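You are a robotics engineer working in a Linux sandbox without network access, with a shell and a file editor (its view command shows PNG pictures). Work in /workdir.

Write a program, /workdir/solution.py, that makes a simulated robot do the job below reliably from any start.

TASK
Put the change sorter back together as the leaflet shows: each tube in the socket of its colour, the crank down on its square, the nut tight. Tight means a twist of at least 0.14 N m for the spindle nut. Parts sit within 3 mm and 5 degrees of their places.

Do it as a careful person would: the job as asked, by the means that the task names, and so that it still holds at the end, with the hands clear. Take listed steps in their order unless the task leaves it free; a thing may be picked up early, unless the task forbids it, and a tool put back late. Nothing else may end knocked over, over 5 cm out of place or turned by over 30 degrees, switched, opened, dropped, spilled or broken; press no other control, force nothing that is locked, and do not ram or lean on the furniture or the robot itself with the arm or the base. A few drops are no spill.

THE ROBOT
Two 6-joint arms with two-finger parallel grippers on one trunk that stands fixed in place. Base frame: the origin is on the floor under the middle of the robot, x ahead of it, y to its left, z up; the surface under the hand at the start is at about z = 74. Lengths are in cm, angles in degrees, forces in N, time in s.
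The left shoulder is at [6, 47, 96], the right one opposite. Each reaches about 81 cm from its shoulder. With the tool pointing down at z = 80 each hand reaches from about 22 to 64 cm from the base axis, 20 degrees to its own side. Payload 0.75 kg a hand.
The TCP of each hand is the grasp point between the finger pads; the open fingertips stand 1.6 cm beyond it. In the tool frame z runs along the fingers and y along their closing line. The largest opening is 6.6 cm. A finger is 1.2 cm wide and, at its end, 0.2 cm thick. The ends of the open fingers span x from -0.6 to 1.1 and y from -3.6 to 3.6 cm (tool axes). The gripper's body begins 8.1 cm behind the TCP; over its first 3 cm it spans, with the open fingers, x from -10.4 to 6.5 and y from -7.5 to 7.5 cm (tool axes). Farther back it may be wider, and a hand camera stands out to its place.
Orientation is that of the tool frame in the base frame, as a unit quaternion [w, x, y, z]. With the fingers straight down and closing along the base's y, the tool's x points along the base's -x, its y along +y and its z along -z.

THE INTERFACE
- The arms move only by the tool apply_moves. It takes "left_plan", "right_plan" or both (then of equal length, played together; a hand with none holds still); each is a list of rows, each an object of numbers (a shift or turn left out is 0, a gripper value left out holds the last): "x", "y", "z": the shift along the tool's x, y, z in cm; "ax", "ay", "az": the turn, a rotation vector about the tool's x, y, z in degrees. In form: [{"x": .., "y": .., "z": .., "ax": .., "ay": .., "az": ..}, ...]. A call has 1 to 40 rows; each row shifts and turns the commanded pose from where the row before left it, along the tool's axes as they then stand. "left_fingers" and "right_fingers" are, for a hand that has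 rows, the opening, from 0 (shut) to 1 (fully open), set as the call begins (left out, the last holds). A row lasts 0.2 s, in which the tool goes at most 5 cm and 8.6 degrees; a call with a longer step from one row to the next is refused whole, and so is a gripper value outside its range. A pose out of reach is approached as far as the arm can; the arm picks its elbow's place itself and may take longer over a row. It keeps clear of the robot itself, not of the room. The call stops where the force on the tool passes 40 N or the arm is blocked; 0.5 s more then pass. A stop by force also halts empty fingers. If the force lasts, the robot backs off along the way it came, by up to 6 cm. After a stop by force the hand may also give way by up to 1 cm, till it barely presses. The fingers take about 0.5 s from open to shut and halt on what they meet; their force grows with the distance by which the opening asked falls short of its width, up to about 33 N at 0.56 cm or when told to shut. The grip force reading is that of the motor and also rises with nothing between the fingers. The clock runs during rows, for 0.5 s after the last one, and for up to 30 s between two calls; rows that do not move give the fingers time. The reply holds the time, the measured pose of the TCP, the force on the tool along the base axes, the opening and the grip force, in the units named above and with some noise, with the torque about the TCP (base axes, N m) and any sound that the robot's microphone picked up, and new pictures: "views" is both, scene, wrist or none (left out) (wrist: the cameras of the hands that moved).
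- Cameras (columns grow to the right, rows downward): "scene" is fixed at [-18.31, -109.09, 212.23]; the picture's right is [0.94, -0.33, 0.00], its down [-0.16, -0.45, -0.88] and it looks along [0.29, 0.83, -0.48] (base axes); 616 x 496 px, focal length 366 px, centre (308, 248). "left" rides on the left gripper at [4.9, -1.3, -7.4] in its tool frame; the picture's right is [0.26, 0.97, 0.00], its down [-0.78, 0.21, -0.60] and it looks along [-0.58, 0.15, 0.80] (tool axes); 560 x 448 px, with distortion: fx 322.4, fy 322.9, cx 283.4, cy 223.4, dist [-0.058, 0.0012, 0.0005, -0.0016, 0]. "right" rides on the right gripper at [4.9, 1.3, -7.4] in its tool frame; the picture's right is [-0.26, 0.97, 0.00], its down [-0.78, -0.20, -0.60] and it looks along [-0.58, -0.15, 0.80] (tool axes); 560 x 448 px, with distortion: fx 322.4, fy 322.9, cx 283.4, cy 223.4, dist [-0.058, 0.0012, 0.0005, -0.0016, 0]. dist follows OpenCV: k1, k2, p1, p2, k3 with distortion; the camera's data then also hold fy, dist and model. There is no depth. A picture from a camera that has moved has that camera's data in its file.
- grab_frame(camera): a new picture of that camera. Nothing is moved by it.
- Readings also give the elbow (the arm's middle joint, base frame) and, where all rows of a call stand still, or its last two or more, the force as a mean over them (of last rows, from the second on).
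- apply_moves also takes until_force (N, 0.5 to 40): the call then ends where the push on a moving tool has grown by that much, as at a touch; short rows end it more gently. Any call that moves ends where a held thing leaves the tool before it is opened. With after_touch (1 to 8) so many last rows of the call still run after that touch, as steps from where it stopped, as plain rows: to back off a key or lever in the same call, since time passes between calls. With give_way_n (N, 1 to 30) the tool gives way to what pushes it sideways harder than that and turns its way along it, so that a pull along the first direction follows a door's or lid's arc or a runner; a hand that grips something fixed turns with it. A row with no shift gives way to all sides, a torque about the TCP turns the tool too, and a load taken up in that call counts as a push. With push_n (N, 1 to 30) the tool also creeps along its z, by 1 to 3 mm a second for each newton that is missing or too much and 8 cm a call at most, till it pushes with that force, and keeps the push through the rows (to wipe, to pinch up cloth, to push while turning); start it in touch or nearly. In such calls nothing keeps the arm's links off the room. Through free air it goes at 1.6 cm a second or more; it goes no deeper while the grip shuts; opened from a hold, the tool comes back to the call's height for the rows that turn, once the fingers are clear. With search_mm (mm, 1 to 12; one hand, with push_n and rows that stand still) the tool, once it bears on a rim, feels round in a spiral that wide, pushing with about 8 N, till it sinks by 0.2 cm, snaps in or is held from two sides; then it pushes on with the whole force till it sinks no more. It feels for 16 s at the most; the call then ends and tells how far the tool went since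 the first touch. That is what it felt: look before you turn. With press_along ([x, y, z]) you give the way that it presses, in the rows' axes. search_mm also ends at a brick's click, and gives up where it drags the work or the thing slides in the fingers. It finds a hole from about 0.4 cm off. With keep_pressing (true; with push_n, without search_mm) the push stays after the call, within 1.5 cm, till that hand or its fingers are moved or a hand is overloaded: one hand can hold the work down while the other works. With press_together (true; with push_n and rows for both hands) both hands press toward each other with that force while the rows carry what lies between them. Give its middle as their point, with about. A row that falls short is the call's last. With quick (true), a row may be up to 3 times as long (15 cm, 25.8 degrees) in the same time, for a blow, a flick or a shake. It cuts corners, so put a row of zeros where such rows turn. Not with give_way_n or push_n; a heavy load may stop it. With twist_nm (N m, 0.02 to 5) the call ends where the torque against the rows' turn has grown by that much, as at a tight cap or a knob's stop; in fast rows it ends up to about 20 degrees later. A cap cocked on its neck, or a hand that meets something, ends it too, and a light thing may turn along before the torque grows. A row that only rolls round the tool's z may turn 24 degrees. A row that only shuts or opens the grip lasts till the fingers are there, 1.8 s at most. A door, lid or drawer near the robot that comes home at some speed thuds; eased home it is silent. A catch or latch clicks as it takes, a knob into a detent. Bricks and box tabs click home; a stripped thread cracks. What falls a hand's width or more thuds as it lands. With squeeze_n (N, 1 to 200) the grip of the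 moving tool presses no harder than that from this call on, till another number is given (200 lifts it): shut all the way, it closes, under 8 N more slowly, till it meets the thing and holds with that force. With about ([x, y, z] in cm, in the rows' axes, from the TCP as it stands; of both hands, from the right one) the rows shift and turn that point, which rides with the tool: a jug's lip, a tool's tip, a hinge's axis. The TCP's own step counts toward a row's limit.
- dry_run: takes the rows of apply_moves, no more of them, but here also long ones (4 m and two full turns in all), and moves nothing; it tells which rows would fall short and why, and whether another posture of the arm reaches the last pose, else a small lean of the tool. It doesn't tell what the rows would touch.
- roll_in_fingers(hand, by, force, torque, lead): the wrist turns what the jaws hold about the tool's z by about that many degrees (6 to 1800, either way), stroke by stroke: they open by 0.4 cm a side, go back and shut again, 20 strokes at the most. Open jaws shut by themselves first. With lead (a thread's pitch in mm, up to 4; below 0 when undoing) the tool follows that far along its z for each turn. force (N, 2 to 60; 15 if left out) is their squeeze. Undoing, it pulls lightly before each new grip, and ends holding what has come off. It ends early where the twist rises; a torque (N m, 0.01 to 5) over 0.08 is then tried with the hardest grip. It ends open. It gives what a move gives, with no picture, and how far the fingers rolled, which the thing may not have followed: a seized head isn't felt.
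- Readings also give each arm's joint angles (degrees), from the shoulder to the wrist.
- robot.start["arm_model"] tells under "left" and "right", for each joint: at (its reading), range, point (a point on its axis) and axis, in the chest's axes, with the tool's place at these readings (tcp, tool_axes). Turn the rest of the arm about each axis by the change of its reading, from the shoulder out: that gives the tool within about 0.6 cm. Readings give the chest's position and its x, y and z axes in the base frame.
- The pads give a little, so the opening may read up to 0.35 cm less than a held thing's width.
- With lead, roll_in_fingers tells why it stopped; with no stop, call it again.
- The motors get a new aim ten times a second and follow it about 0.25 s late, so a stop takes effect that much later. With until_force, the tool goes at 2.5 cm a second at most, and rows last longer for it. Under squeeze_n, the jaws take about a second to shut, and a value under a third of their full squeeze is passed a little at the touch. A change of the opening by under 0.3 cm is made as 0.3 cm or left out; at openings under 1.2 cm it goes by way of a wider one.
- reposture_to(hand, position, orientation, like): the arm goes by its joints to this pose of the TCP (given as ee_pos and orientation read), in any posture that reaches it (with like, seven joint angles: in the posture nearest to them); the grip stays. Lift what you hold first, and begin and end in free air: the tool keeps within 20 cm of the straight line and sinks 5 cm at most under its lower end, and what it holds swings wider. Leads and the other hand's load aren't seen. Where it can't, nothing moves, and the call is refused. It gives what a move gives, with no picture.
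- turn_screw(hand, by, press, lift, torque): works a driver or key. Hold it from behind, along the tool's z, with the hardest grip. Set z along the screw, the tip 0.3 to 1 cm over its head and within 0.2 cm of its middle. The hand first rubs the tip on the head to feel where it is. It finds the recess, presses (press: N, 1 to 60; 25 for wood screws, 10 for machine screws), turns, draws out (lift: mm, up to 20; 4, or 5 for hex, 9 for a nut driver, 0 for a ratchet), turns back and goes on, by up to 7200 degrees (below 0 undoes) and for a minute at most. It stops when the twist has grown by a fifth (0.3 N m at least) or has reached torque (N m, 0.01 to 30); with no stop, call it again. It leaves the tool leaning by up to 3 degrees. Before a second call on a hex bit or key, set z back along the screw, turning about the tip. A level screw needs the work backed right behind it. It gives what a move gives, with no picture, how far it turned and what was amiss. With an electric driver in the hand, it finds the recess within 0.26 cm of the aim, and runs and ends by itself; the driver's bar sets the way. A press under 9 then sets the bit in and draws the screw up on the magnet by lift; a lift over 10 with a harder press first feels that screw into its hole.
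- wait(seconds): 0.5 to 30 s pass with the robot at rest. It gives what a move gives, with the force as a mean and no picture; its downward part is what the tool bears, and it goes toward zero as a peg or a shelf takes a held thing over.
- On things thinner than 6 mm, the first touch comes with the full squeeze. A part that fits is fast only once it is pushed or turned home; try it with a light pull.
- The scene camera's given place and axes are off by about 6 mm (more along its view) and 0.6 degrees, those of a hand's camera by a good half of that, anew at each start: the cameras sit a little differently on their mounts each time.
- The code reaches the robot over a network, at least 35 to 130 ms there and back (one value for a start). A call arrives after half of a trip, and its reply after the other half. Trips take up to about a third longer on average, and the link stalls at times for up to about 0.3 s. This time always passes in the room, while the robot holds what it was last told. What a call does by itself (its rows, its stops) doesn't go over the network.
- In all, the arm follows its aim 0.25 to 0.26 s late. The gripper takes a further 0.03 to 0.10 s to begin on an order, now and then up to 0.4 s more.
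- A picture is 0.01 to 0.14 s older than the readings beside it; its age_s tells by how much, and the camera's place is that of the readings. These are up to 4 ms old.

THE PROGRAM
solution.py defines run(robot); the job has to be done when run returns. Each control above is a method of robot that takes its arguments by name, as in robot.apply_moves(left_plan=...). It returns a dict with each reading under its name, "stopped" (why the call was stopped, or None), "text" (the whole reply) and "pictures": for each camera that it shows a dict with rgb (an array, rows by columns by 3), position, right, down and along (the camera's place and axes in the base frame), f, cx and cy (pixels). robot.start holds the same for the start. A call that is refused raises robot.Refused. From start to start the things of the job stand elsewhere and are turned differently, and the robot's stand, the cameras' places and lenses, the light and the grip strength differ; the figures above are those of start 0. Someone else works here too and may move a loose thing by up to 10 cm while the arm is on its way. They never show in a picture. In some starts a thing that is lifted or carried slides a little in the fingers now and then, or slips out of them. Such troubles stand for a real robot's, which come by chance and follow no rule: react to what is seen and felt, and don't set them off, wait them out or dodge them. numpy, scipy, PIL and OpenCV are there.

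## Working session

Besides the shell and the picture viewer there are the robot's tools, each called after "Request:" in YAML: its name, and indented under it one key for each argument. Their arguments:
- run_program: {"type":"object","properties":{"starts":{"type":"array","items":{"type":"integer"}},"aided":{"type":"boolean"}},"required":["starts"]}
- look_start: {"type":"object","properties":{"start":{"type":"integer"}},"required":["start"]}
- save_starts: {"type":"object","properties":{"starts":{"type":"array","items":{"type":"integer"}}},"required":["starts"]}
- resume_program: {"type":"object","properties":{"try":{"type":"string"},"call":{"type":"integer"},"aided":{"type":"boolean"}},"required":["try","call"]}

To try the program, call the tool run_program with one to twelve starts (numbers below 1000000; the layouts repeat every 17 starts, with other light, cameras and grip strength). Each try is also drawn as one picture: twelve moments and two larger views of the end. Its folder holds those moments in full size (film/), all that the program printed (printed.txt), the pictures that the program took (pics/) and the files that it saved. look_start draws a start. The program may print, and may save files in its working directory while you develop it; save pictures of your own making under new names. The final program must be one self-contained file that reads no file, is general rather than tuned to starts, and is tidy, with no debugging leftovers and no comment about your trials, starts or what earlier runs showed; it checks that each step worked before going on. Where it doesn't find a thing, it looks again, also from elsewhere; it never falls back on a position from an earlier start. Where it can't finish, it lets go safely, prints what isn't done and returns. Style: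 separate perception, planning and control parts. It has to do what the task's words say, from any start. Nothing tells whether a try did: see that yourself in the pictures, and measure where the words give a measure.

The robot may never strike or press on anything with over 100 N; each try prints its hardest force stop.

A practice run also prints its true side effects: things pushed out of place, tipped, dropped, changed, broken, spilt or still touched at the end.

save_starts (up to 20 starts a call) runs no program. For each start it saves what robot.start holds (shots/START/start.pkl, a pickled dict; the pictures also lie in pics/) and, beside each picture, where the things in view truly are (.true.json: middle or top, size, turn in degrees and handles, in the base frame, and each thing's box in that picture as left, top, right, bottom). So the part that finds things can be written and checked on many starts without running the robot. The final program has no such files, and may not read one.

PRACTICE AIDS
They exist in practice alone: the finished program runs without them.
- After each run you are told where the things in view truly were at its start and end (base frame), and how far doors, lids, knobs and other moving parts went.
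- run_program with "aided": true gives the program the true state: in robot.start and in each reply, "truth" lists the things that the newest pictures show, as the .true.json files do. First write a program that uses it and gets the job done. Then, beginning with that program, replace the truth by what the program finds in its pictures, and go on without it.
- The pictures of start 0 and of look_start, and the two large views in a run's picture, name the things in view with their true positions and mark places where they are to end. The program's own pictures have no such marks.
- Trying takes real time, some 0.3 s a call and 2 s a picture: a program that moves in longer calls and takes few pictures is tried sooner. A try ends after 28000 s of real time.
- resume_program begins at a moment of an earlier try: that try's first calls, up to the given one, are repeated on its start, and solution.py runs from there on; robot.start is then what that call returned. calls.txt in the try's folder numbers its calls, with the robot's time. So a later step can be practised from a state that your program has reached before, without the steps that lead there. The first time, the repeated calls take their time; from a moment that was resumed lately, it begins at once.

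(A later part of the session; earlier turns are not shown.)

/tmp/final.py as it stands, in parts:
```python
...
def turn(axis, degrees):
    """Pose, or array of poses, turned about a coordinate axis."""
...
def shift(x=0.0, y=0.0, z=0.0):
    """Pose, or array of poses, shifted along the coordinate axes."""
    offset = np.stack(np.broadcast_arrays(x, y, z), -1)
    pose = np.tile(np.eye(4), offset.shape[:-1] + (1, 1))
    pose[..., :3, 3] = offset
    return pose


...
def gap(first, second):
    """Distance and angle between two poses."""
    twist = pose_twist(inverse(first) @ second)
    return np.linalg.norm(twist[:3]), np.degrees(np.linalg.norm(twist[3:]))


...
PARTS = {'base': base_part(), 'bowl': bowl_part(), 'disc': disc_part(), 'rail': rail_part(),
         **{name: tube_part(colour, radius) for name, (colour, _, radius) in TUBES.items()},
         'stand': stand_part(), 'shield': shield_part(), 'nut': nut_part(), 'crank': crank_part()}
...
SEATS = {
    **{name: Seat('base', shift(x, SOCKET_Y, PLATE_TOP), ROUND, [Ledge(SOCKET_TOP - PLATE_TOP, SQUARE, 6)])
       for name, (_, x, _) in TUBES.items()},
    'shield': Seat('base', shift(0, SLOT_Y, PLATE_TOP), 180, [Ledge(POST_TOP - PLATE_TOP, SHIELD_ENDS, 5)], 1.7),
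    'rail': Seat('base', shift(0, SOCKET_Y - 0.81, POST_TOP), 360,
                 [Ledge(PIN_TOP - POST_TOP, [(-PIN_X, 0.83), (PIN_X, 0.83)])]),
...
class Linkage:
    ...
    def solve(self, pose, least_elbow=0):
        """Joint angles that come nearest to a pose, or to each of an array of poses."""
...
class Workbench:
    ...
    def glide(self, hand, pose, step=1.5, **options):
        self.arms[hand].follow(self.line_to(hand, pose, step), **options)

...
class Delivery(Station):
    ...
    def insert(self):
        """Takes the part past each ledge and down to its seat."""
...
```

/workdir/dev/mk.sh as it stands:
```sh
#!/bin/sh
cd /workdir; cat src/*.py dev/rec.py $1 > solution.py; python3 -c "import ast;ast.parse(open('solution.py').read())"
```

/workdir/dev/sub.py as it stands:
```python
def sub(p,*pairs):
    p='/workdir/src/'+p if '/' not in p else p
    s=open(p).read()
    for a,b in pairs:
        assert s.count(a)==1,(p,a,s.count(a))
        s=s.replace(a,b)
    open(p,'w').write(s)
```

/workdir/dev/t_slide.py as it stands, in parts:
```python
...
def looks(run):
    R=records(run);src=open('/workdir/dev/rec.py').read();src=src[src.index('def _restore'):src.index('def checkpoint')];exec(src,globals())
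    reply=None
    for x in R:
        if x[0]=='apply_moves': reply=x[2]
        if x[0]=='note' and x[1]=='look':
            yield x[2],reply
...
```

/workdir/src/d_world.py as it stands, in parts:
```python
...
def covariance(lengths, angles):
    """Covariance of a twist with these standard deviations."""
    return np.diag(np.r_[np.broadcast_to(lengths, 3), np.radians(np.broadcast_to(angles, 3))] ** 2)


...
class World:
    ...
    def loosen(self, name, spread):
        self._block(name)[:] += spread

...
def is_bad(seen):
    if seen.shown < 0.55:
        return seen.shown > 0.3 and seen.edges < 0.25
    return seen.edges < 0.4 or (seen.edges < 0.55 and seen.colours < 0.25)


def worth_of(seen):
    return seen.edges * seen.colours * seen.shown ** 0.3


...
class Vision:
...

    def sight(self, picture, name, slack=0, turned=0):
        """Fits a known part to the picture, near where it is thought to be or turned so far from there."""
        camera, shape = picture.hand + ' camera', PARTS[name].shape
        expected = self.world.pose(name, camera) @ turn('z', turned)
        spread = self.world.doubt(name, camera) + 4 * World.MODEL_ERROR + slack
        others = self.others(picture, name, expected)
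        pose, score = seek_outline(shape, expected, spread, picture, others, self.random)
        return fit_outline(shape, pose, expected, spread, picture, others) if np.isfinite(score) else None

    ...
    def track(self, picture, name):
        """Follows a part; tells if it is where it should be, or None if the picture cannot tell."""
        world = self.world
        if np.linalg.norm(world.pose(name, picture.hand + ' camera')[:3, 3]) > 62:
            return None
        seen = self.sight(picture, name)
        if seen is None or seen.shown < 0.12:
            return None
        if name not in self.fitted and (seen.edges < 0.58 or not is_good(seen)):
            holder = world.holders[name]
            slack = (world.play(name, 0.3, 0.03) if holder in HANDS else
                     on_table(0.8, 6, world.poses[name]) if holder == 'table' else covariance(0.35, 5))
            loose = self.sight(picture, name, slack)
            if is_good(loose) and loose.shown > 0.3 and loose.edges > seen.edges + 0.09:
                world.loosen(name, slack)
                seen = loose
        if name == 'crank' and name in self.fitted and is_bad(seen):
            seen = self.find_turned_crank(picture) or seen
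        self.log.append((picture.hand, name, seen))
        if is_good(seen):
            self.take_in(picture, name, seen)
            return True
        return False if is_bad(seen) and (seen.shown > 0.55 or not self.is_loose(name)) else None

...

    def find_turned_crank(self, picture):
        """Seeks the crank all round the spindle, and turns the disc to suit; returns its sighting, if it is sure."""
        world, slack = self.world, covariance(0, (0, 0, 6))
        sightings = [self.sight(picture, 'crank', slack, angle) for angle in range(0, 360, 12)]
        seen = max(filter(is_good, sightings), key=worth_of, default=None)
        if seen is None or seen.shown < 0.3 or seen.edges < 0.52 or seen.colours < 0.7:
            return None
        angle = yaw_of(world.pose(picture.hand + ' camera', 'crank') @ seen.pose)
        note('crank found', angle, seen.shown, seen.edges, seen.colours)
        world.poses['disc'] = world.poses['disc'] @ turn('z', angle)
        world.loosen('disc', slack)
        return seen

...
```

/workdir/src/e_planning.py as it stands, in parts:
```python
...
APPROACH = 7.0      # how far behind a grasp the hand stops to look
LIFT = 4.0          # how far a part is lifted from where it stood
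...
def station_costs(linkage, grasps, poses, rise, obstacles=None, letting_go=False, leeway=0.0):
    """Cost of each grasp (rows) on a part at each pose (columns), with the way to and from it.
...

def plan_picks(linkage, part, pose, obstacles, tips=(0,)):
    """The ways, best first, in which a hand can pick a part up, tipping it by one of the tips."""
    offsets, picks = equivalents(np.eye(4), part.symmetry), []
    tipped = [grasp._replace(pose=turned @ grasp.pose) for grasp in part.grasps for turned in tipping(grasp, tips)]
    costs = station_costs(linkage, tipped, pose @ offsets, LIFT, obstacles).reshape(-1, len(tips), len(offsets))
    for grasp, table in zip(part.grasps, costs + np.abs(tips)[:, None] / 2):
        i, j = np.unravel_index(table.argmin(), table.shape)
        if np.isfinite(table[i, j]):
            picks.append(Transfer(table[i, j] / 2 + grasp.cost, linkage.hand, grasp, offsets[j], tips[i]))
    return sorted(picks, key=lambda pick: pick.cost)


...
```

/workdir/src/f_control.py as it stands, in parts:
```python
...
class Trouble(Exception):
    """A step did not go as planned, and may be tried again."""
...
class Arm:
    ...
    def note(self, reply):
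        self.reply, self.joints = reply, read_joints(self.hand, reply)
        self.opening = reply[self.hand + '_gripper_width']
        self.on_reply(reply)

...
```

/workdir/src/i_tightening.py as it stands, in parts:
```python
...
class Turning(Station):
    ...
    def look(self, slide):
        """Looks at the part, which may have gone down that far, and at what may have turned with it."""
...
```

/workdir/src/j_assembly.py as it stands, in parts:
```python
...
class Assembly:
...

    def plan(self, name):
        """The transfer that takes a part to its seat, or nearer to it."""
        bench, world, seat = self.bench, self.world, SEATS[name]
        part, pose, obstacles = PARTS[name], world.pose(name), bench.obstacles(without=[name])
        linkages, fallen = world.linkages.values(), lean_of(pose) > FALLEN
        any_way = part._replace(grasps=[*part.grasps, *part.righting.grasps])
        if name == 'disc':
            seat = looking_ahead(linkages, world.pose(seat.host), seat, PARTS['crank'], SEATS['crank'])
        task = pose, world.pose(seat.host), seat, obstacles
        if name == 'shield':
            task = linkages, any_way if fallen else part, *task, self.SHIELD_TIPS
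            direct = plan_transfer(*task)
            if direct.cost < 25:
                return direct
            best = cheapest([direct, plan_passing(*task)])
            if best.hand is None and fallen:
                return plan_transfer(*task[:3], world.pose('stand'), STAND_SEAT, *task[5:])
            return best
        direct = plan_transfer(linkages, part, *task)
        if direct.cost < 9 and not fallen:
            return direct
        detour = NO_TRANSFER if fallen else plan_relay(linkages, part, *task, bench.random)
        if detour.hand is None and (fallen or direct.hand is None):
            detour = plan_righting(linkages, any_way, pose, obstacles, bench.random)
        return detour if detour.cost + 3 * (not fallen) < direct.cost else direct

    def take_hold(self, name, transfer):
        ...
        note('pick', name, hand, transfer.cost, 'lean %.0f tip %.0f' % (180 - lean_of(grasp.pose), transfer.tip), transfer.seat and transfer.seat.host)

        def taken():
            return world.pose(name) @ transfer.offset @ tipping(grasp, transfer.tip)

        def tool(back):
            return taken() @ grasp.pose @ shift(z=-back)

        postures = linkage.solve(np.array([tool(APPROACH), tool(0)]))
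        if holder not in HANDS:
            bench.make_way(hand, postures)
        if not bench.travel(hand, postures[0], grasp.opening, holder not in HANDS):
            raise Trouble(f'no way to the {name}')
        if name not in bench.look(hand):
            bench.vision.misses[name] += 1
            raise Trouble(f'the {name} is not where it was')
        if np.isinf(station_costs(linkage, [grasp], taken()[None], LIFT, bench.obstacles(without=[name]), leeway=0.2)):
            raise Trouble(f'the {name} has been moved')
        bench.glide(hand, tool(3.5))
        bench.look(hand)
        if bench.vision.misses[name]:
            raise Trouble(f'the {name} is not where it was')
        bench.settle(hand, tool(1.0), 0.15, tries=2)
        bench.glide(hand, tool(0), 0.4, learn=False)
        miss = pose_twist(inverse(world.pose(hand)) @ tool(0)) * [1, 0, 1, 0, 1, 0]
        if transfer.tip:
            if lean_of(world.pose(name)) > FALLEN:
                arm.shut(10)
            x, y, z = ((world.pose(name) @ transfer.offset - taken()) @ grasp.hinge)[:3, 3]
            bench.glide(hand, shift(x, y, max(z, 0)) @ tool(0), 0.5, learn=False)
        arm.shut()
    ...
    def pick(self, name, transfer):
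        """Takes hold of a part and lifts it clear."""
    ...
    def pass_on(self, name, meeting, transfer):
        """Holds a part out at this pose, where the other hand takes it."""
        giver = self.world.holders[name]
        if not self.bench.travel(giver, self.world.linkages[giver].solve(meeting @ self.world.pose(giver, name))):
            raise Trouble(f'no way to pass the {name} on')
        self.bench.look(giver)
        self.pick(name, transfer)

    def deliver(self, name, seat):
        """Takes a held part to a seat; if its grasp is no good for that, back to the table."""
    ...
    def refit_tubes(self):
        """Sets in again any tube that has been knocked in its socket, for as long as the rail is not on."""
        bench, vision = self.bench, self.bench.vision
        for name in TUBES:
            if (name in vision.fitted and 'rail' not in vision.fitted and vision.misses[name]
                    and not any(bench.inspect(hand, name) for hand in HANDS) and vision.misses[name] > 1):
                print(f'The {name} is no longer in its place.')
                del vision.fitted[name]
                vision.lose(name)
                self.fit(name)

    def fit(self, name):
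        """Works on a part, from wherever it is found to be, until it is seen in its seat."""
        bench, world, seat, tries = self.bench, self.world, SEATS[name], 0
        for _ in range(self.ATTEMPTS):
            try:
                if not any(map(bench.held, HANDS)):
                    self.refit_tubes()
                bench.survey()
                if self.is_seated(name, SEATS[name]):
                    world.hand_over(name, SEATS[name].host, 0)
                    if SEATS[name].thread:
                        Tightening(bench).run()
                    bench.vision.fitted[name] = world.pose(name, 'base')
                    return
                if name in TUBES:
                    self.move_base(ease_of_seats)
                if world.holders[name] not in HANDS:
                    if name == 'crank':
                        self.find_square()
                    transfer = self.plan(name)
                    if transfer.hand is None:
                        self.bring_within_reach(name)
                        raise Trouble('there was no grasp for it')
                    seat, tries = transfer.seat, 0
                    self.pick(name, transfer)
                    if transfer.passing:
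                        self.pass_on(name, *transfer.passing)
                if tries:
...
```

```bash
cd /workdir; cat > /tmp/p.py <<'EOF'
import sys;sys.path.insert(0,'/workdir/dev')
from sub import sub
sub('d_world.py',
("""    def sight(self, picture, name, slack=0, turned=0):
        \"\"\"Fits a known part to the picture, near where it is thought to be or turned so far from there.\"\"\"
""","""    def sight(self, picture, name, slack=0, aside=np.eye(4)):
        \"\"\"Fits a known part to the picture, near where it is thought to be or so far aside from there.\"\"\"
"""),
("self.world.pose(name, camera) @ turn('z', turned)","self.world.pose(name, camera) @ aside"),
("""        if name == 'crank' and name in self.fitted and is_bad(seen):
""","""        if name in ('rail', 'shield') and name not in self.fitted:
            seen = self.find_slid(picture, name, seen) or seen
        if name == 'crank' and name in self.fitted and is_bad(seen):
"""),
("""    def find_turned_crank(self, picture):
""","""    def find_slid(self, picture, name, seen):
        \"\"\"Seeks a long part along its length, which most of its edges do not tell; returns a far better sighting.\"\"\"
        world, slack = self.world, covariance((0.6, 0.15, 0.05), (0.3, 1, 2))
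        here = max(filter(None, [seen, self.sight(picture, name, slack)]), key=worth_of)
        sightings = [self.sight(picture, name, slack, shift(x)) for x in np.arange(-9, 10, 1.5) if x]
        slid = max(filter(is_good, sightings), key=worth_of, default=here)
        if slid.colours < 0.8 or slid.edges < here.edges + 0.07 or worth_of(slid) < 1.22 * worth_of(here):
            return None
        slide = (world.pose(picture.hand + ' camera', name) @ slid.pose)[0, 3]
        note('slid', name, slide, here[3:], slid[3:])
        world.poses[name] = world.poses[name] @ shift(slide)
        world.loosen(name, slack)
        return slid

    def find_turned_crank(self, picture):
"""),
("self.sight(picture, 'crank', slack, angle) for angle","self.sight(picture, 'crank', slack, turn('z', angle)) for angle"),
)
sub('e_planning.py',
("""        if np.isfinite(table[i, j]):
""","""        if abs(tips[i]) > 36:       # so that the upper finger still gets behind the part's edge
            grasp = grasp._replace(opening=min(grasp.opening, 2.5))
        if np.isfinite(table[i, j]):
"""),
("""def plan_picks(""","""def shunning(part, failures):
    \"\"\"The part, with a higher cost for each grasp that is like more than one of these.\"\"\"
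    def weighed(grasp):
        likes = sum(np.less(gap(grasp.pose, failure.pose), (3, 25)).all() for failure in failures)
        return grasp._replace(cost=grasp.cost + 2 * max(likes - 1, 0))

    righting = part.righting._replace(grasps=list(map(weighed, part.righting.grasps)))
    return part._replace(grasps=list(map(weighed, part.grasps)), righting=righting)


def plan_picks("""),
)
sub('j_assembly.py',
("""    def plan(self, name):
        \"\"\"The transfer that takes a part to its seat, or nearer to it.\"\"\"
        bench, world, seat = self.bench, self.world, SEATS[name]
        part, pose, obstacles = PARTS[name], world.pose(name), bench.obstacles(without=[name])
""","""    def plan(self, name, failures):
        \"\"\"The transfer that takes a part to its seat, or nearer to it, after these grasps have failed.\"\"\"
        bench, world, seat = self.bench, self.world, SEATS[name]
        part, pose, obstacles = shunning(PARTS[name], failures), world.pose(name), bench.obstacles(without=[name])
"""),
("""        postures = linkage.solve(np.array([tool(APPROACH), tool(0)]))
""","""        def check(seen):
            if not seen:
                raise Trouble(f'the {name} is not where it was')
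            costs = station_costs(linkage, [grasp], taken()[None], LIFT, bench.obstacles(without=[name]), leeway=0.2)
            if np.isinf(costs):
                raise Trouble(f'the {name} has been moved')

        postures = linkage.solve(np.array([tool(APPROACH), tool(0)]))
"""),
("""        if name not in bench.look(hand):
            bench.vision.misses[name] += 1
            raise Trouble(f'the {name} is not where it was')
        if np.isinf(station_costs(linkage, [grasp], taken()[None], LIFT, bench.obstacles(without=[name]), leeway=0.2)):
            raise Trouble(f'the {name} has been moved')
        bench.glide(hand, tool(3.5))
        bench.look(hand)
        if bench.vision.misses[name]:
            raise Trouble(f'the {name} is not where it was')
""","""        seen = name in bench.look(hand)
        bench.vision.misses[name] += not seen
        check(seen)
        bench.glide(hand, tool(3.5))
        bench.look(hand)
        check(not bench.vision.misses[name])
"""),
("""            if (name in vision.fitted and 'rail' not in vision.fitted and vision.misses[name]
""","""            if (name in vision.fitted and self.world.holders.get('rail') != 'base' and vision.misses[name]
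"""),
("""        bench, world, seat, tries = self.bench, self.world, SEATS[name], 0
""","""        bench, world, seat, tries, failures = self.bench, self.world, SEATS[name], 0, []
"""),
("transfer = self.plan(name)","transfer = self.plan(name, failures)"),
("""                    self.pick(name, transfer)
                    if transfer.passing:
""","""                    failures.append(transfer.grasp)
                    self.pick(name, transfer)
                    failures.clear()
                    if transfer.passing:
"""),
)
EOF
python3 /tmp/p.py; cat src/f_control.py; cat src/i_tightening.py
```

```text
# =============================================================================
# Control
# =============================================================================

HARDEST = 200       # the squeeze that sets the fingers no limit


class Trouble(Exception):
    """A step did not go as planned, and may be tried again."""


class Defeat(Exception):
    """The job cannot be finished."""


class Arm:
    """Drives one soft arm in joint angles, making up for its sag and its friction."""

    SAG = np.array([0, 1.3, 0.5, 0, 0, 0])
    FRICTION = np.array([0.25, 0.3, 0.3, 0.2, 0.25, 0.2])
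    LOADED_FRICTION = np.array([0, 0.5, 0.25, 0, 0, 0])
    MOST_LAG = np.array([1.0, 0.4])
    COMMAND_LOW = np.array([-174, -103, 15, -174, -104, -174])
    COMMAND_HIGH = np.array([174, 69.8, 177, 174, 125, 174])

    def __init__(self, robot, hand, on_reply):
        self.robot, self.hand, self.on_reply = robot, hand, on_reply
        self.nominal = Linkage(hand)
        # By joint: what its sag and its friction differ from the model, and the covariance of the two.
        self.lags = np.zeros((6, 2))
        self.lag_spread = np.tile(np.diag([0.3, 0.15]) ** 2, (6, 1, 1))
        self.reply, self.opening = robot.start, robot.start[hand + '_gripper_width']
        self.command = self.joints = read_joints(hand, robot.start)

    def note(self, reply):
        self.reply, self.joints = reply, read_joints(self.hand, reply)
        self.opening = reply[self.hand + '_gripper_width']
        self.on_reply(reply)

    def _command_for(self, joints, heading=0):
        loads = joint_loads(joints)
        sag = self.SAG * loads + self.lags[:, 0]
        friction = self.FRICTION + self.LOADED_FRICTION * np.abs(loads) + self.lags[:, 1]
        return np.clip(joints - sag + friction * heading, self.COMMAND_LOW, self.COMMAND_HIGH)

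    def _learn(self, start, goal, heading):
        """Corrects each moved joint's sag and friction by where it came to rest."""
        travel, miss, stretch = np.abs(goal - start), self.joints - goal, self.nominal.stretch(goal)
        # A nearly straight arm stops short of stretching out, which tells nothing about its joints.
        miss -= np.interp(goal[2], [40, 55], [1, 0]) * (miss @ stretch) * stretch
        self.lag_spread += np.diag([0.2, 0.06]) ** 2 * min(travel[:5].max() / 40 + 0.004, 1)
        for joint in np.flatnonzero(np.abs(heading) == 1):
            row, spread = np.array([1, -heading[joint]]), self.lag_spread[joint]
            gain = spread @ row / (row @ spread @ row + 0.17 ** 2)
            lags = self.lags[joint] + gain * np.clip(miss[joint], -1, 1)
            self.lags[joint] = np.clip(lags, -self.MOST_LAG, self.MOST_LAG)
            self.lag_spread[joint] -= np.outer(gain, row @ spread)

    def take_over(self):
        """Sets the commanded pose outright, to where it holds the arm as it stands."""
        self.command = self._command_for(self.joints)
        pose = self.nominal.tool(self.command)
        orientation = np.roll(Rotation.from_matrix(pose[:3, :3]).as_quat(), 1)
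        try:
            self.note(self.robot.reposture_to(hand=self.hand, position=pose[:3, 3].tolist(),
                                              orientation=orientation.tolist()))
        except self.robot.Refused:
            self.command = self.joints

    def _rows_to(self, command):
        """Rows from the last commanded pose to this one."""
        rows = []
        for joints in self.nominal.line(self.command, command, 4.8, 8.3):
            twist = pose_twist(inverse(self.nominal.tool(self.command)) @ self.nominal.tool(joints))
            values = np.r_[twist[:3], np.degrees(twist[3:])].tolist()
            rows.append(dict(zip(('x', 'y', 'z', 'ax', 'ay', 'az'), values)))
            self.command = joints
        return rows

    def _send(self, rows, **options):
        for first in range(0, len(rows), 40):
            last = first + 40 >= len(rows)
            chosen = {key: value for key, value in options.items() if last or key != 'views'}
            try:
                self.note(self.robot.apply_moves(**{self.hand + '_plan': rows[first:first + 40]}, **chosen))
                stop = self.reply['stopped'] or ('out of reach' in self.reply['text'] and 'a row fell short')
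            except self.robot.Refused as refusal:
                stop = refusal
            if stop:
                self.take_over()
                raise Trouble(f'the {self.hand} arm was stopped ({stop})')

    def follow(self, path, dwell=1, learn=True, relax=True, **options):
        """Moves through these joint angles, one to a row, then eases off so that no joint creeps on."""
        start, rows, heading = self.joints, [], np.zeros(6)
        for previous, joints in zip([start, *path], path):
            heading = np.clip(heading + (joints - previous) / 0.12, -1, 1)
            rows += self._rows_to(self._command_for(joints, heading))
        rows += [{}] * dwell
        if relax:
            rows += self._rows_to(self._command_for(path[-1]))
        self._send(rows, **options)
        if learn:
            self._learn(start, path[-1], heading)

    def hold(self, rows=1, **options):
        """Stands still for some rows."""
        self._send([{}] * rows, **options)

    def set_fingers(self, opening, **options):
        self.hold(3, **{self.hand + '_fingers': min(opening / FULL_OPENING, 1.0)}, **options)

    def shut(self, squeeze=HARDEST):
        self.set_fingers(0, squeeze_n=squeeze)

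    def twist(self):
        """The torque about the vertical on the tool, with the joints' friction in it."""
        return self.reply[self.hand + '_wrist_torque'][2]


# =============================================================================
# Control: turning the nut and the crank
# =============================================================================

class Turning(Station):
    """A hand that turns a part about the spindle. Angles count clockwise from where its stroke starts."""

    OPENING, HEADROOM = 4.2, 0.1

    def __init__(self, bench, name, seat, grasps):
        super().__init__(bench, name, seat, dict.fromkeys(HANDS, grasps))
        self.sag = 0.0      # how far under its aim the hand comes to rest here

    def tools(self, angles, lift=0.0):
        """Poses to aim at, to have the tool on the part at these angles."""
        return self.tool_at(self.height() + self.HEADROOM + self.sag + lift, turn('z', -np.asarray(angles)))

    def look(self, slide):
        """Looks at the part, which may have gone down that far, and at what may have turned with it."""
        self.world.loosen(self.name, covariance((0, 0, slide), 0))
        self.world.loosen('disc', covariance(0, (0, 0, 5)))
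        self.world.loosen('base', on_table(0.2, 2))
        super().look(slide)
        if self.bench.vision.misses[self.name] >= 2:
            raise Trouble(f'the {self.name} is not on the spindle')

    def approach(self):
        """Brings the open fingers round the part."""
        bench = self.bench
        bench.make_way(self.hand, self.ahead())
        if not bench.travel(self.hand, self.linkage.solve(self.tools(0) @ shift(z=-APPROACH)), self.OPENING):
            raise Trouble(f'no way to the {self.name}')
        self.watch()
        self.look(0.2)
        bench.glide(self.hand, self.tools(0) @ shift(z=-2.5))
        self.look(0.1)
        bench.glide(self.hand, self.tools(0), 0.8, learn=False)

    def line_up(self):
        """Corrects the place of the open fingers at the start of the stroke, most of all their height."""
        for aside in (0.25, 0.5, 0.5):
            miss = (self.world.pose(self.hand) - self.tools(0, -self.sag))[:3, 3]
            self.sag = np.clip(self.sag - 0.5 * miss[2], -0.2, 0.6)
            note('line up', miss, self.sag)
            if abs(miss[2]) < 0.25 and np.linalg.norm(miss) < aside:
                return
            self.bench.glide(self.hand, self.tools(0), learn=False)

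    def take_hold(self, squeeze):
        """Shuts the fingers at the start of the stroke, until they are found to be on the part."""
        for _ in range(3):
            self.line_up()
            self.arm.shut(squeeze)
            if -0.35 < self.arm.opening - self.grasp.width < 0.15:
                return
            note('missed', self.name, self.arm.opening)
            self.arm.set_fingers(self.OPENING)
            self.bench.glide(self.hand, self.tools(0, 1.5), 0.5)
            self.look(0.2)
            self.bench.glide(self.hand, self.tools(0), 0.8, learn=False)
        raise Trouble(f'the fingers miss the {self.name}')


class Centring(Turning):
    """Turns the crank by its knob to the middle of its play on the square."""

    OPENING, SQUEEZE = 3.4, 6

    def __init__(self, bench):
        seat = Seat('base', bench.world.pose('crank', 'base'), 360, [Ledge(0)])
        super().__init__(bench, 'crank', seat, KNOB_GRASPS)
        if np.isinf(self.cost):
            raise Trouble('no hand can turn the crank')

    def turn_to(self, angle):
        """Swings the hand to this angle; returns the one at which the crank is then seen."""
        self.bench.glide(self.hand, self.tools(angle), 0.5, learn=False)
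        self.look(0)
        note('crank', angle, -yaw_of(self.offset()))
        return -yaw_of(self.offset())

    def run(self):
        """Takes up the play, so that the disc turns along, and goes back by half of it."""
        self.approach()
        self.take_hold(self.SQUEEZE)
        angle, excess = 2 * CRANK_PLAY, CRANK_PLAY / 2
        middle = self.turn_to(angle) - excess
        for _ in range(3):
            if abs(excess) > 1.5:
                angle -= excess
                excess = self.turn_to(angle) - middle
        self.arm.set_fingers(self.OPENING)
        self.bench.back_off(self.hand)


class Tightening(Turning):
    """Turns the nut down in strokes. The pads slip on it, so that the squeeze limits the twist."""

    LIGHT_SQUEEZE, FIRM_SQUEEZES = 3, (18, 20, 24, 24, HARDEST, HARDEST, HARDEST)
    WANTED_TWIST, LEAST_TWIST = 0.23, 0.18      # N m, over what the arm's friction gives
    ROUNDS = 40

    def __init__(self, bench):
        super().__init__(bench, 'nut', SEATS['nut'], PARTS['nut'].grasps)
        if np.isinf(self.cost):
            raise Defeat('no hand can turn the nut')
        self.stages = np.arange(8, min(self.span, 56) + 1, 8)
        self.idle_twist = None

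    def remaining(self):
        """How far the nut still has to go down."""
        return self.height() + self.seat.thread

    def sweep(self, end, lift=0.0, **options):
        """Swings the hand about the spindle to this angle of the stroke; tells if nothing stopped it."""
        start = self.span / 2 - yaw_of(self.grip() @ inverse(self.tools(self.span / 2))
                                       @ self.world.pose(self.hand) @ inverse(self.grip()))
        step = np.interp(180 - lean_of(self.grip()), [0, 45], [7.5, 5])
        angles = np.linspace(start, end, int(abs(end - start) / step) + 2)[1:]
        path = self.bench.reach(self.hand, self.tools(angles, lift * (angles != end)))
        try:
            self.arm.follow(path, **options)
        except Trouble:
            return False
        return True

    def swing_back(self):
        """Opens the fingers and takes them back to the start of the stroke."""
        self.arm.set_fingers(self.OPENING)
        if not self.sweep(0, 0.25):
            note('swing back stopped')
            self.look(0.2)
            self.sweep(0, 0.25)

    def run_down(self):
        """Gives the nut up to a turn with a light squeeze; tells if it is still free to go on.

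        Near the end the strokes are short, since pads that slip far on a stopped nut roll off it.
        """
        before = self.remaining()
        span, wanted = (self.span, before - 0.07) if before > 0.14 else (min(self.span, 70), before + 0.08)
        advance = THREAD_PITCH * span / 360
        count = int(np.clip(wanted / advance, 2, 400 / span))
        for index in range(count):
            self.take_hold(self.LIGHT_SQUEEZE)
            held = self.sweep(span, learn=False, relax=False) and self.arm.opening > self.grasp.width - 0.35
            self.swing_back()
            note('stroke', held)
            if not held or (count - index) % 2:
                self.look(0.1)
        return self.remaining() > 0.02 and before - self.remaining() > 0.3 * count * advance

    def feel_centre(self):
        """Takes it that a firm squeeze has drawn the nut midway between the pads."""
        held = self.world.pose('nut', self.hand)
        across = adjoint(held)[1]
        miss = transform(held, PARTS['nut'].shape.centre[None])[0, 1]
        note('centre', miss)
        self.world.loosen('base', on_table(0.1, 0.3))
        self.world.observe(self.hand, 'nut', shift(y=-miss) @ held, np.outer(across, across) / 0.04 ** 2)

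    def twists(self, idle=0.0):
        """Turns the hand stage by stage until its twist is enough, and back; returns the twist at each stage."""
        twists = []
        for angle in self.stages:
            if max(twists, default=0) >= self.WANTED_TWIST or not self.sweep(angle, learn=False, relax=False):
                break
            twists.append(self.arm.twist() - idle)
        note('twists', np.array([*twists, 0, 0][:9] if len(twists) == 6 else twists), idle)
        self.swing_back()
        return twists or [0]

    def firm_stroke(self, squeeze):
        """One short stroke with a firm squeeze; returns the greatest twist that the nut took."""
        if self.idle_twist is None:
            self.line_up()
            self.idle_twist = np.median(self.twists())
        self.take_hold(squeeze)
        self.feel_centre()
        twist = max(self.twists(self.idle_twist))
        self.look(0.15)
        if self.bench.vision.misses['base']:
            raise Trouble('the base has turned with the nut')
        return twist

    def run(self):
        """Runs the nut down with a light squeeze, and squeezes harder each time it goes no further."""
        self.approach()
        twists, free = [], True
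        for _ in range(self.ROUNDS):
            if free:
                free = self.run_down()
            else:
                twists.append(self.firm_stroke(self.FIRM_SQUEEZES[len(twists)]))
                free = twists[-1] < self.LEAST_TWIST
                if free and self.remaining() > 0.1:
                    twists = []
            note('strokes', free, self.remaining(), np.array(twists))
            if sum(twist >= self.WANTED_TWIST for twist in twists) >= 2 or len(twists) == len(self.FIRM_SQUEEZES):
                break
        self.bench.back_off(self.hand)
        if self.remaining() > 0.2 or max(twists, default=0) < self.LEAST_TWIST:
            raise Trouble('the nut is not tight')
```

```bash
cd /workdir; grep CHECKPOINT runs/059_start40[2569]/log.txt | grep -E "done (shield|rail|penny)|done .* tube" | cut -c1-90; sed -i "s/^RESUME=.*/RESUME={409:('059_start409',193,['rail']),402:('059_start402',117,['shield']),406:('059_start406',159,['bowl'])}/" dev/e27.py; grep -n "done rail" runs/059_start406/log.txt; sed -n '/done shield/,$p' runs/059_start405/log.txt | cut -c1-150 | head -30
```

```text
runs/059_start402/log.txt: 50  138 CHECKPOINT done quarter tube
runs/059_start402/log.txt: 73  193 CHECKPOINT done dime tube
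runs/059_start402/log.txt: 96  251 CHECKPOINT done nickel tube
runs/059_start402/log.txt:117  293 CHECKPOINT done penny tube
runs/059_start402/log.txt:180  410 CHECKPOINT done shield
runs/059_start402/log.txt:232  522 CHECKPOINT done rail
runs/059_start405/log.txt: 39  102 CHECKPOINT done quarter tube
runs/059_start405/log.txt: 62  153 CHECKPOINT done dime tube
runs/059_start405/log.txt: 85  206 CHECKPOINT done nickel tube
runs/059_start405/log.txt:107  252 CHECKPOINT done penny tube
runs/059_start405/log.txt:133  300 CHECKPOINT done shield
runs/059_start406/log.txt: 39  101 CHECKPOINT done quarter tube
runs/059_start406/log.txt: 63  159 CHECKPOINT done dime tube
runs/059_start406/log.txt: 87  215 CHECKPOINT done nickel tube
runs/059_start406/log.txt:110  264 CHECKPOINT done penny tube
runs/059_start406/log.txt:138  322 CHECKPOINT done shield
runs/059_start406/log.txt:159  359 CHECKPOINT done rail
runs/059_start409/log.txt: 40  102 CHECKPOINT done quarter tube
runs/059_start409/log.txt: 81  218 CHECKPOINT done dime tube
runs/059_start409/log.txt:122  328 CHECKPOINT done nickel tube
runs/059_start409/log.txt:164  442 CHECKPOINT done penny tube
runs/059_start409/log.txt:193  505 CHECKPOINT done shield
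runs/059_start409/log.txt:432  907 CHECKPOINT done rail
63:159  359 CHECKPOINT done rail
133  300 CHECKPOINT done shield
133  300 pick rail left 3.24 lean 25 tip 0 base
140  312 grip rail 0.34 0.36 [-0.03 -0.00 0.03 | 0.0 0.1 -0.0]
142  314 station rail base left 1.50 0.00
147  328 CHECKPOINT hover rail
149  331 aimed rail [-0.13 -0.14 1.43 | -0.5 0.2 0.2]
151  334 landed rail 0 [-0.07 -0.09 0.57 | -0.4 1.0 -0.1] -0.69 True
152  336 home rail [0.03 0.04 0.02 | -0.1 0.0 -0.1]
155  341 released rail True [-0.03 0.03 0.12 | 1.3 0.5 0.2] True
159  350 lose dime tube
243  736 DEFEAT dime tube not found: dime tube
243  736 DEFEAT rail not found: dime tube
247  744 UNDONE ['dime tube', 'rail', 'bowl', 'disc', 'crank', 'nut']
```

```bash
cd /workdir; sed -i "s/^RESUME=.*/RESUME={409:('059_start409',193,['rail']),402:('059_start402',117,['shield']),406:('059_start406',159,['bowl']),405:('059_start405',133,['rail'])}/" dev/e27.py; sh dev/mk.sh dev/e27.py
```

```text
(no output)
```

Request:
resume_program:
  try: "059_start409"
  call: 193

```text
start 409: the program ran to its end; ended at 611 s after 50 calls; force stops 0; side effects: none; picture: runs/060_start409/film.png
truly, at the start (base frame, cm): change sorter base middle [54.0, -0.4, 83.5], turned -6.0 degrees; dime tube middle [38.5, 35.0, 77.7], turned 16.0 degrees; penny tube middle [46.9, 41.7, 77.7], turned 174.0 degrees; nickel tube middle [51.2, 20.0, 77.7], turned -97.0 degrees; quarter tube middle [33.8, 2.6, 77.7], turned -138.0 degrees; front shield middle [69.4, 20.8, 78.2], turned -74.0 degrees; coin rail middle [36.2, 16.2, 74.8], turned -180.0 degrees; hopper bowl middle [52.9, -22.4, 75.9], turned -163.0 degrees; pocket disc middle [51.7, -44.9, 76.7], turned 21.0 degrees; hand crank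 middle [32.3, -17.6, 75.6], turned -24.0 degrees; spindle nut middle [41.3, -15.3, 74.7], turned 109.0 degrees; leaflet middle [77.6, -24.2, 87.3], turned -96.0 degrees
truly, at the end (base frame, cm): change sorter base middle [54.0, -0.3, 83.5], turned -6.0 degrees; dime tube middle [48.0, -5.0, 79.7], turned 12.0 degrees; penny tube middle [51.5, -5.5, 79.7], turned 30.0 degrees; front shield middle [53.3, -8.2, 79.8], turned -6.0 degrees; coin rail middle [53.4, -6.5, 84.6], turned -6.0 degrees; hopper bowl middle [52.9, -22.4, 75.9], turned -163.0 degrees; pocket disc middle [51.7, -44.9, 76.7], turned 21.0 degrees; hand crank middle [32.3, -17.6, 75.6], turned -24.0 degrees; spindle nut middle [41.3, -15.3, 74.7], turned 109.0 degrees
```

```bash
cd /workdir; cat runs/060_start409/log.txt | cut -c1-200; ls runs | tail -3
```

```text
197  508 pick rail left 2.45 lean 10 tip 0 table
201  517 slid rail -6.54 (0.40784982935153585, np.float64(0.596104986487361), np.float32(0.8333333)) (0.5758564437194127, np.float64(0.733968182544726), np.float32(1.0))
205  524 grip rail 0.35 0.36 [0.12 -0.00 -0.12 | 0.0 -0.1 0.0]
207  527 station rail table left 0.55 0.00
211  535 CHECKPOINT hover rail
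212  538 home rail [0.04 -0.07 0.08 | -0.1 0.1 -0.0]
215  542 released rail True [-0.01 -0.12 -0.00 | -0.0 -0.0 0.0] True
215  542 pick rail right 2.45 lean 20 tip 0 base
224  566 grip rail 0.35 0.36 [-0.11 0.00 0.04 | -0.0 -0.0 0.0]
226  569 station rail base right 1.22 0.00
231  585 CHECKPOINT hover rail
233  588 aimed rail [-0.04 0.01 1.64 | 0.1 0.4 -0.1]
235  592 landed rail 0 [-0.14 0.01 0.60 | 0.4 0.6 0.0] -0.66 True
236  594 home rail [-0.03 -0.01 -0.02 | -0.1 0.1 -0.2]
239  599 released rail True [0.00 -0.01 0.14 | 1.9 -0.2 0.1] True
239  599 CHECKPOINT done rail
059_start410
059_start411
060_start409
```

Request:
resume_program:
  try: "059_start402"
  call: 117

```text
start 402: the program ran to its end; ended at 384 s after 37 calls; force stops 0; side effects: none; picture: runs/061_start402/film.png
truly, at the start (base frame, cm): change sorter base middle [53.7, 2.8, 83.5], turned -105.0 degrees; dime tube middle [38.2, 28.2, 77.7], turned 53.0 degrees; penny tube middle [36.2, 3.9, 77.7], turned -118.0 degrees; nickel tube middle [40.2, 20.7, 77.7], turned 72.0 degrees; quarter tube middle [43.3, 32.7, 77.7], turned -23.0 degrees; front shield middle [72.1, 24.3, 78.2], turned -110.0 degrees; coin rail middle [50.3, 25.4, 74.8], turned -93.0 degrees; hopper bowl middle [52.0, -24.5, 75.9], turned -8.0 degrees; pocket disc middle [58.2, -42.8, 76.7], turned 4.0 degrees; hand crank middle [36.4, -14.0, 75.6], turned 17.0 degrees; spindle nut middle [48.0, -35.7, 74.7], turned 126.0 degrees
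truly, at the end (base frame, cm): change sorter base middle [53.2, -4.0, 83.5], turned -106.0 degrees; dime tube middle [49.6, 2.8, 79.7], turned -112.0 degrees; penny tube middle [48.6, -0.6, 79.7], turned -120.0 degrees; nickel tube middle [47.5, -4.2, 79.7], turned -40.0 degrees; quarter tube middle [46.6, -8.0, 79.7], turned -142.0 degrees; front shield middle [45.5, -1.8, 79.8], turned -106.0 degrees; coin rail middle [50.3, 25.4, 74.8], turned -93.0 degrees; hopper bowl middle [52.0, -24.5, 75.9], turned -8.0 degrees; pocket disc middle [58.2, -42.8, 76.7], turned 4.0 degrees; hand crank middle [36.4, -14.0, 75.6], turned 17.0 degrees; spindle nut middle [48.0, -35.7, 74.7], turned 126.0 degrees
```

```bash
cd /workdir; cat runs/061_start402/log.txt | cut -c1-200
```

```text
121  296 pick shield left 17.65 lean 25 tip 42 base
130  316 grip shield 0.32 0.40 [-0.19 0.00 0.06 | -0.0 -0.3 -0.0]
132  318 station shield base left 2.70 0.00
139  349 CHECKPOINT hover shield
140  351 aimed shield [0.04 0.27 8.18 | 5.0 -0.1 0.2]
142  355 landed shield 0 [-0.06 -0.19 7.21 | -0.5 -0.1 0.0] -0.56 True
144  359 lower shield [-0.05 0.01 4.97 | 0.1 -0.1 -0.2]
146  363 lower shield [-0.04 0.01 2.41 | -0.4 -0.0 0.1]
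147  366 home shield [-0.08 -0.12 1.05 | -0.3 0.1 0.0]
150  371 released shield True [0.00 0.53 0.01 | 4.7 0.1 0.0] True
150  371 CHECKPOINT done shield
```

Request:
resume_program:
  try: "059_start406"
  call: 159

```text
start 406: the program ran to its end; ended at 542 s after 75 calls; force stops 0; side effects: none; picture: runs/062_start406/film.png
truly, at the start (base frame, cm): change sorter base middle [50.8, 4.2, 83.5], turned -86.0 degrees; dime tube middle [28.9, 33.2, 77.7], turned 101.0 degrees; penny tube middle [30.3, 27.6, 77.7], turned -73.0 degrees; nickel tube middle [34.2, 43.1, 77.7], turned 43.0 degrees; quarter tube middle [52.4, 32.5, 77.7], turned 154.0 degrees; front shield middle [60.7, 32.6, 78.2], turned -80.0 degrees; coin rail middle [44.2, 30.2, 74.8], turned -87.0 degrees; hopper bowl middle [60.8, -14.8, 75.9], turned 75.0 degrees; pocket disc middle [40.0, -14.5, 76.7], turned -26.0 degrees; hand crank middle [30.5, 3.3, 75.6], turned -89.0 degrees; spindle nut middle [38.3, -36.1, 74.7], turned -60.0 degrees; shield stand middle [60.8, 32.6, 75.1], turned -80.0 degrees
truly, at the end (base frame, cm): change sorter base middle [50.8, 4.2, 83.5], turned -87.0 degrees; nickel tube middle [45.5, 2.2, 79.7], turned -143.0 degrees; quarter tube middle [45.8, -1.7, 79.7], turned 49.0 degrees; front shield middle [42.8, 3.7, 79.8], turned -87.0 degrees; coin rail middle [44.6, 3.8, 84.6], turned -86.0 degrees; hopper bowl middle [52.1, 4.2, 87.7], turned -86.0 degrees; pocket disc middle [40.0, -14.5, 76.7], turned -26.0 degrees; hand crank middle [30.5, 3.3, 75.6], turned -89.0 degrees; spindle nut middle [38.3, -36.1, 74.7], turned -60.0 degrees
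While fitting the bowl: the bowl is not where it was.
While fitting the bowl: the bowl is not where it was.
```

```bash
cd /workdir; cat runs/062_start406/log.txt | cut -c1-200
```

```text
163  362 pick bowl right 3.40 lean 35 tip 0 table
170  381 grip bowl 0.28 0.34 [-0.16 -0.00 -0.06 | 0.0 -0.2 0.0]
172  384 station bowl table right 1.48 0.00
177  399 CHECKPOINT hover bowl
178  401 home bowl [0.12 -0.13 0.24 | -0.3 -0.3 0.2]
181  407 released bowl True [-0.05 -0.06 0.00 | -0.0 -0.0 0.0] True
181  407 pick bowl left 2.52 lean 25 tip 0 base
184  422 trouble the bowl is not where it was
188  427 pick bowl left 2.52 lean 25 tip 0 base
190  431 trouble the bowl is not where it was
192  433 lose bowl
197  448 found bowl table [30.72 17.99  0.02] z [0. 0. 1.] yaw 105.99 1.43
197  448 pick bowl left 3.31 lean 35 tip 0 base
206  484 grip bowl 0.39 0.34 [0.08 0.00 -0.09 | -0.0 0.0 -0.0]
208  486 station bowl base left 1.32 0.00
214  504 CHECKPOINT hover bowl
216  507 aimed bowl [0.21 0.04 7.94 | 0.4 -0.3 -0.2]
218  511 landed bowl 0 [-0.05 -0.17 6.23 | -1.1 0.3 0.8] -1.02 True
220  514 lower bowl [0.11 -0.13 3.86 | -1.5 0.9 1.0]
222  517 lower bowl [0.09 -0.04 1.57 | 0.2 0.0 0.4]
224  519 aimed bowl [0.15 -0.04 1.36 | -0.0 -0.2 1.9]
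226  523 landed bowl 0 [0.06 -0.08 0.14 | 0.4 0.1 0.2] -0.55 True
227  524 home bowl [0.14 -0.06 0.05 | -0.1 -0.3 0.0]
230  529 released bowl True [0.04 -0.01 0.04 | -0.1 0.4 1.2] True
230  529 CHECKPOINT done bowl
```

Request:
resume_program:
  try: "059_start405"
  call: 133

```text
start 405: the program ran to its end; ended at 356 s after 30 calls; force stops 0; side effects: none; picture: runs/063_start405/film.png
truly, at the start (base frame, cm): change sorter base middle [54.9, -3.0, 83.5], turned -95.0 degrees; penny tube middle [35.7, 40.5, 77.7], turned 107.0 degrees; nickel tube middle [39.1, 9.3, 77.7], turned -42.0 degrees; quarter tube middle [32.2, 13.0, 77.7], turned -52.0 degrees; front shield middle [63.4, 17.5, 78.2], turned -97.0 degrees; coin rail middle [46.2, 24.9, 74.8], turned -69.0 degrees; hopper bowl middle [47.2, -24.5, 75.9], turned -38.0 degrees; pocket disc middle [59.6, -40.9, 76.7], turned -95.0 degrees; hand crank middle [43.3, -43.1, 75.6], turned -43.0 degrees; spindle nut middle [38.5, -6.6, 74.7], turned -63.0 degrees
truly, at the end (base frame, cm): change sorter base middle [54.8, -3.0, 83.5], turned -95.0 degrees; dime tube middle [50.1, 3.1, 79.7], turned -115.0 degrees; penny tube middle [49.7, -0.5, 79.7], turned -109.0 degrees; nickel tube middle [49.4, -4.2, 79.7], turned 27.0 degrees; quarter tube middle [49.0, -8.1, 79.7], turned -24.0 degrees; front shield middle [46.9, -2.3, 79.8], turned -95.0 degrees; coin rail middle [48.8, -2.4, 84.6], turned -95.0 degrees; hopper bowl middle [47.2, -24.5, 75.9], turned -38.0 degrees; pocket disc middle [59.6, -40.9, 76.7], turned -95.0 degrees; hand crank middle [43.3, -43.1, 75.6], turned -43.0 degrees; spindle nut middle [38.5, -6.6, 74.7], turned -63.0 degrees
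```

```bash
cd /workdir; cat runs/063_start405/log.txt | cut -c1-160; df -h /workdir | tail -1; du -sh runs
```

```text
137  303 pick rail left 3.24 lean 25 tip 0 base
144  314 grip rail 0.34 0.36 [0.06 -0.00 -0.00 | -0.0 -0.0 0.0]
146  317 station rail base left 1.42 0.00
151  331 CHECKPOINT hover rail
153  334 aimed rail [-0.01 0.19 1.83 | 0.4 -0.1 0.2]
155  337 landed rail 0 [-0.09 -0.10 0.44 | -0.2 0.7 -0.1] -0.82 True
156  340 home rail [-0.01 -0.01 0.05 | -0.1 -0.1 -0.1]
159  344 released rail True [-0.03 0.04 0.07 | 0.8 0.3 0.1] True
159  344 CHECKPOINT done rail
/dev/vda        252G   16G   66G  20% /
14G	runs
```

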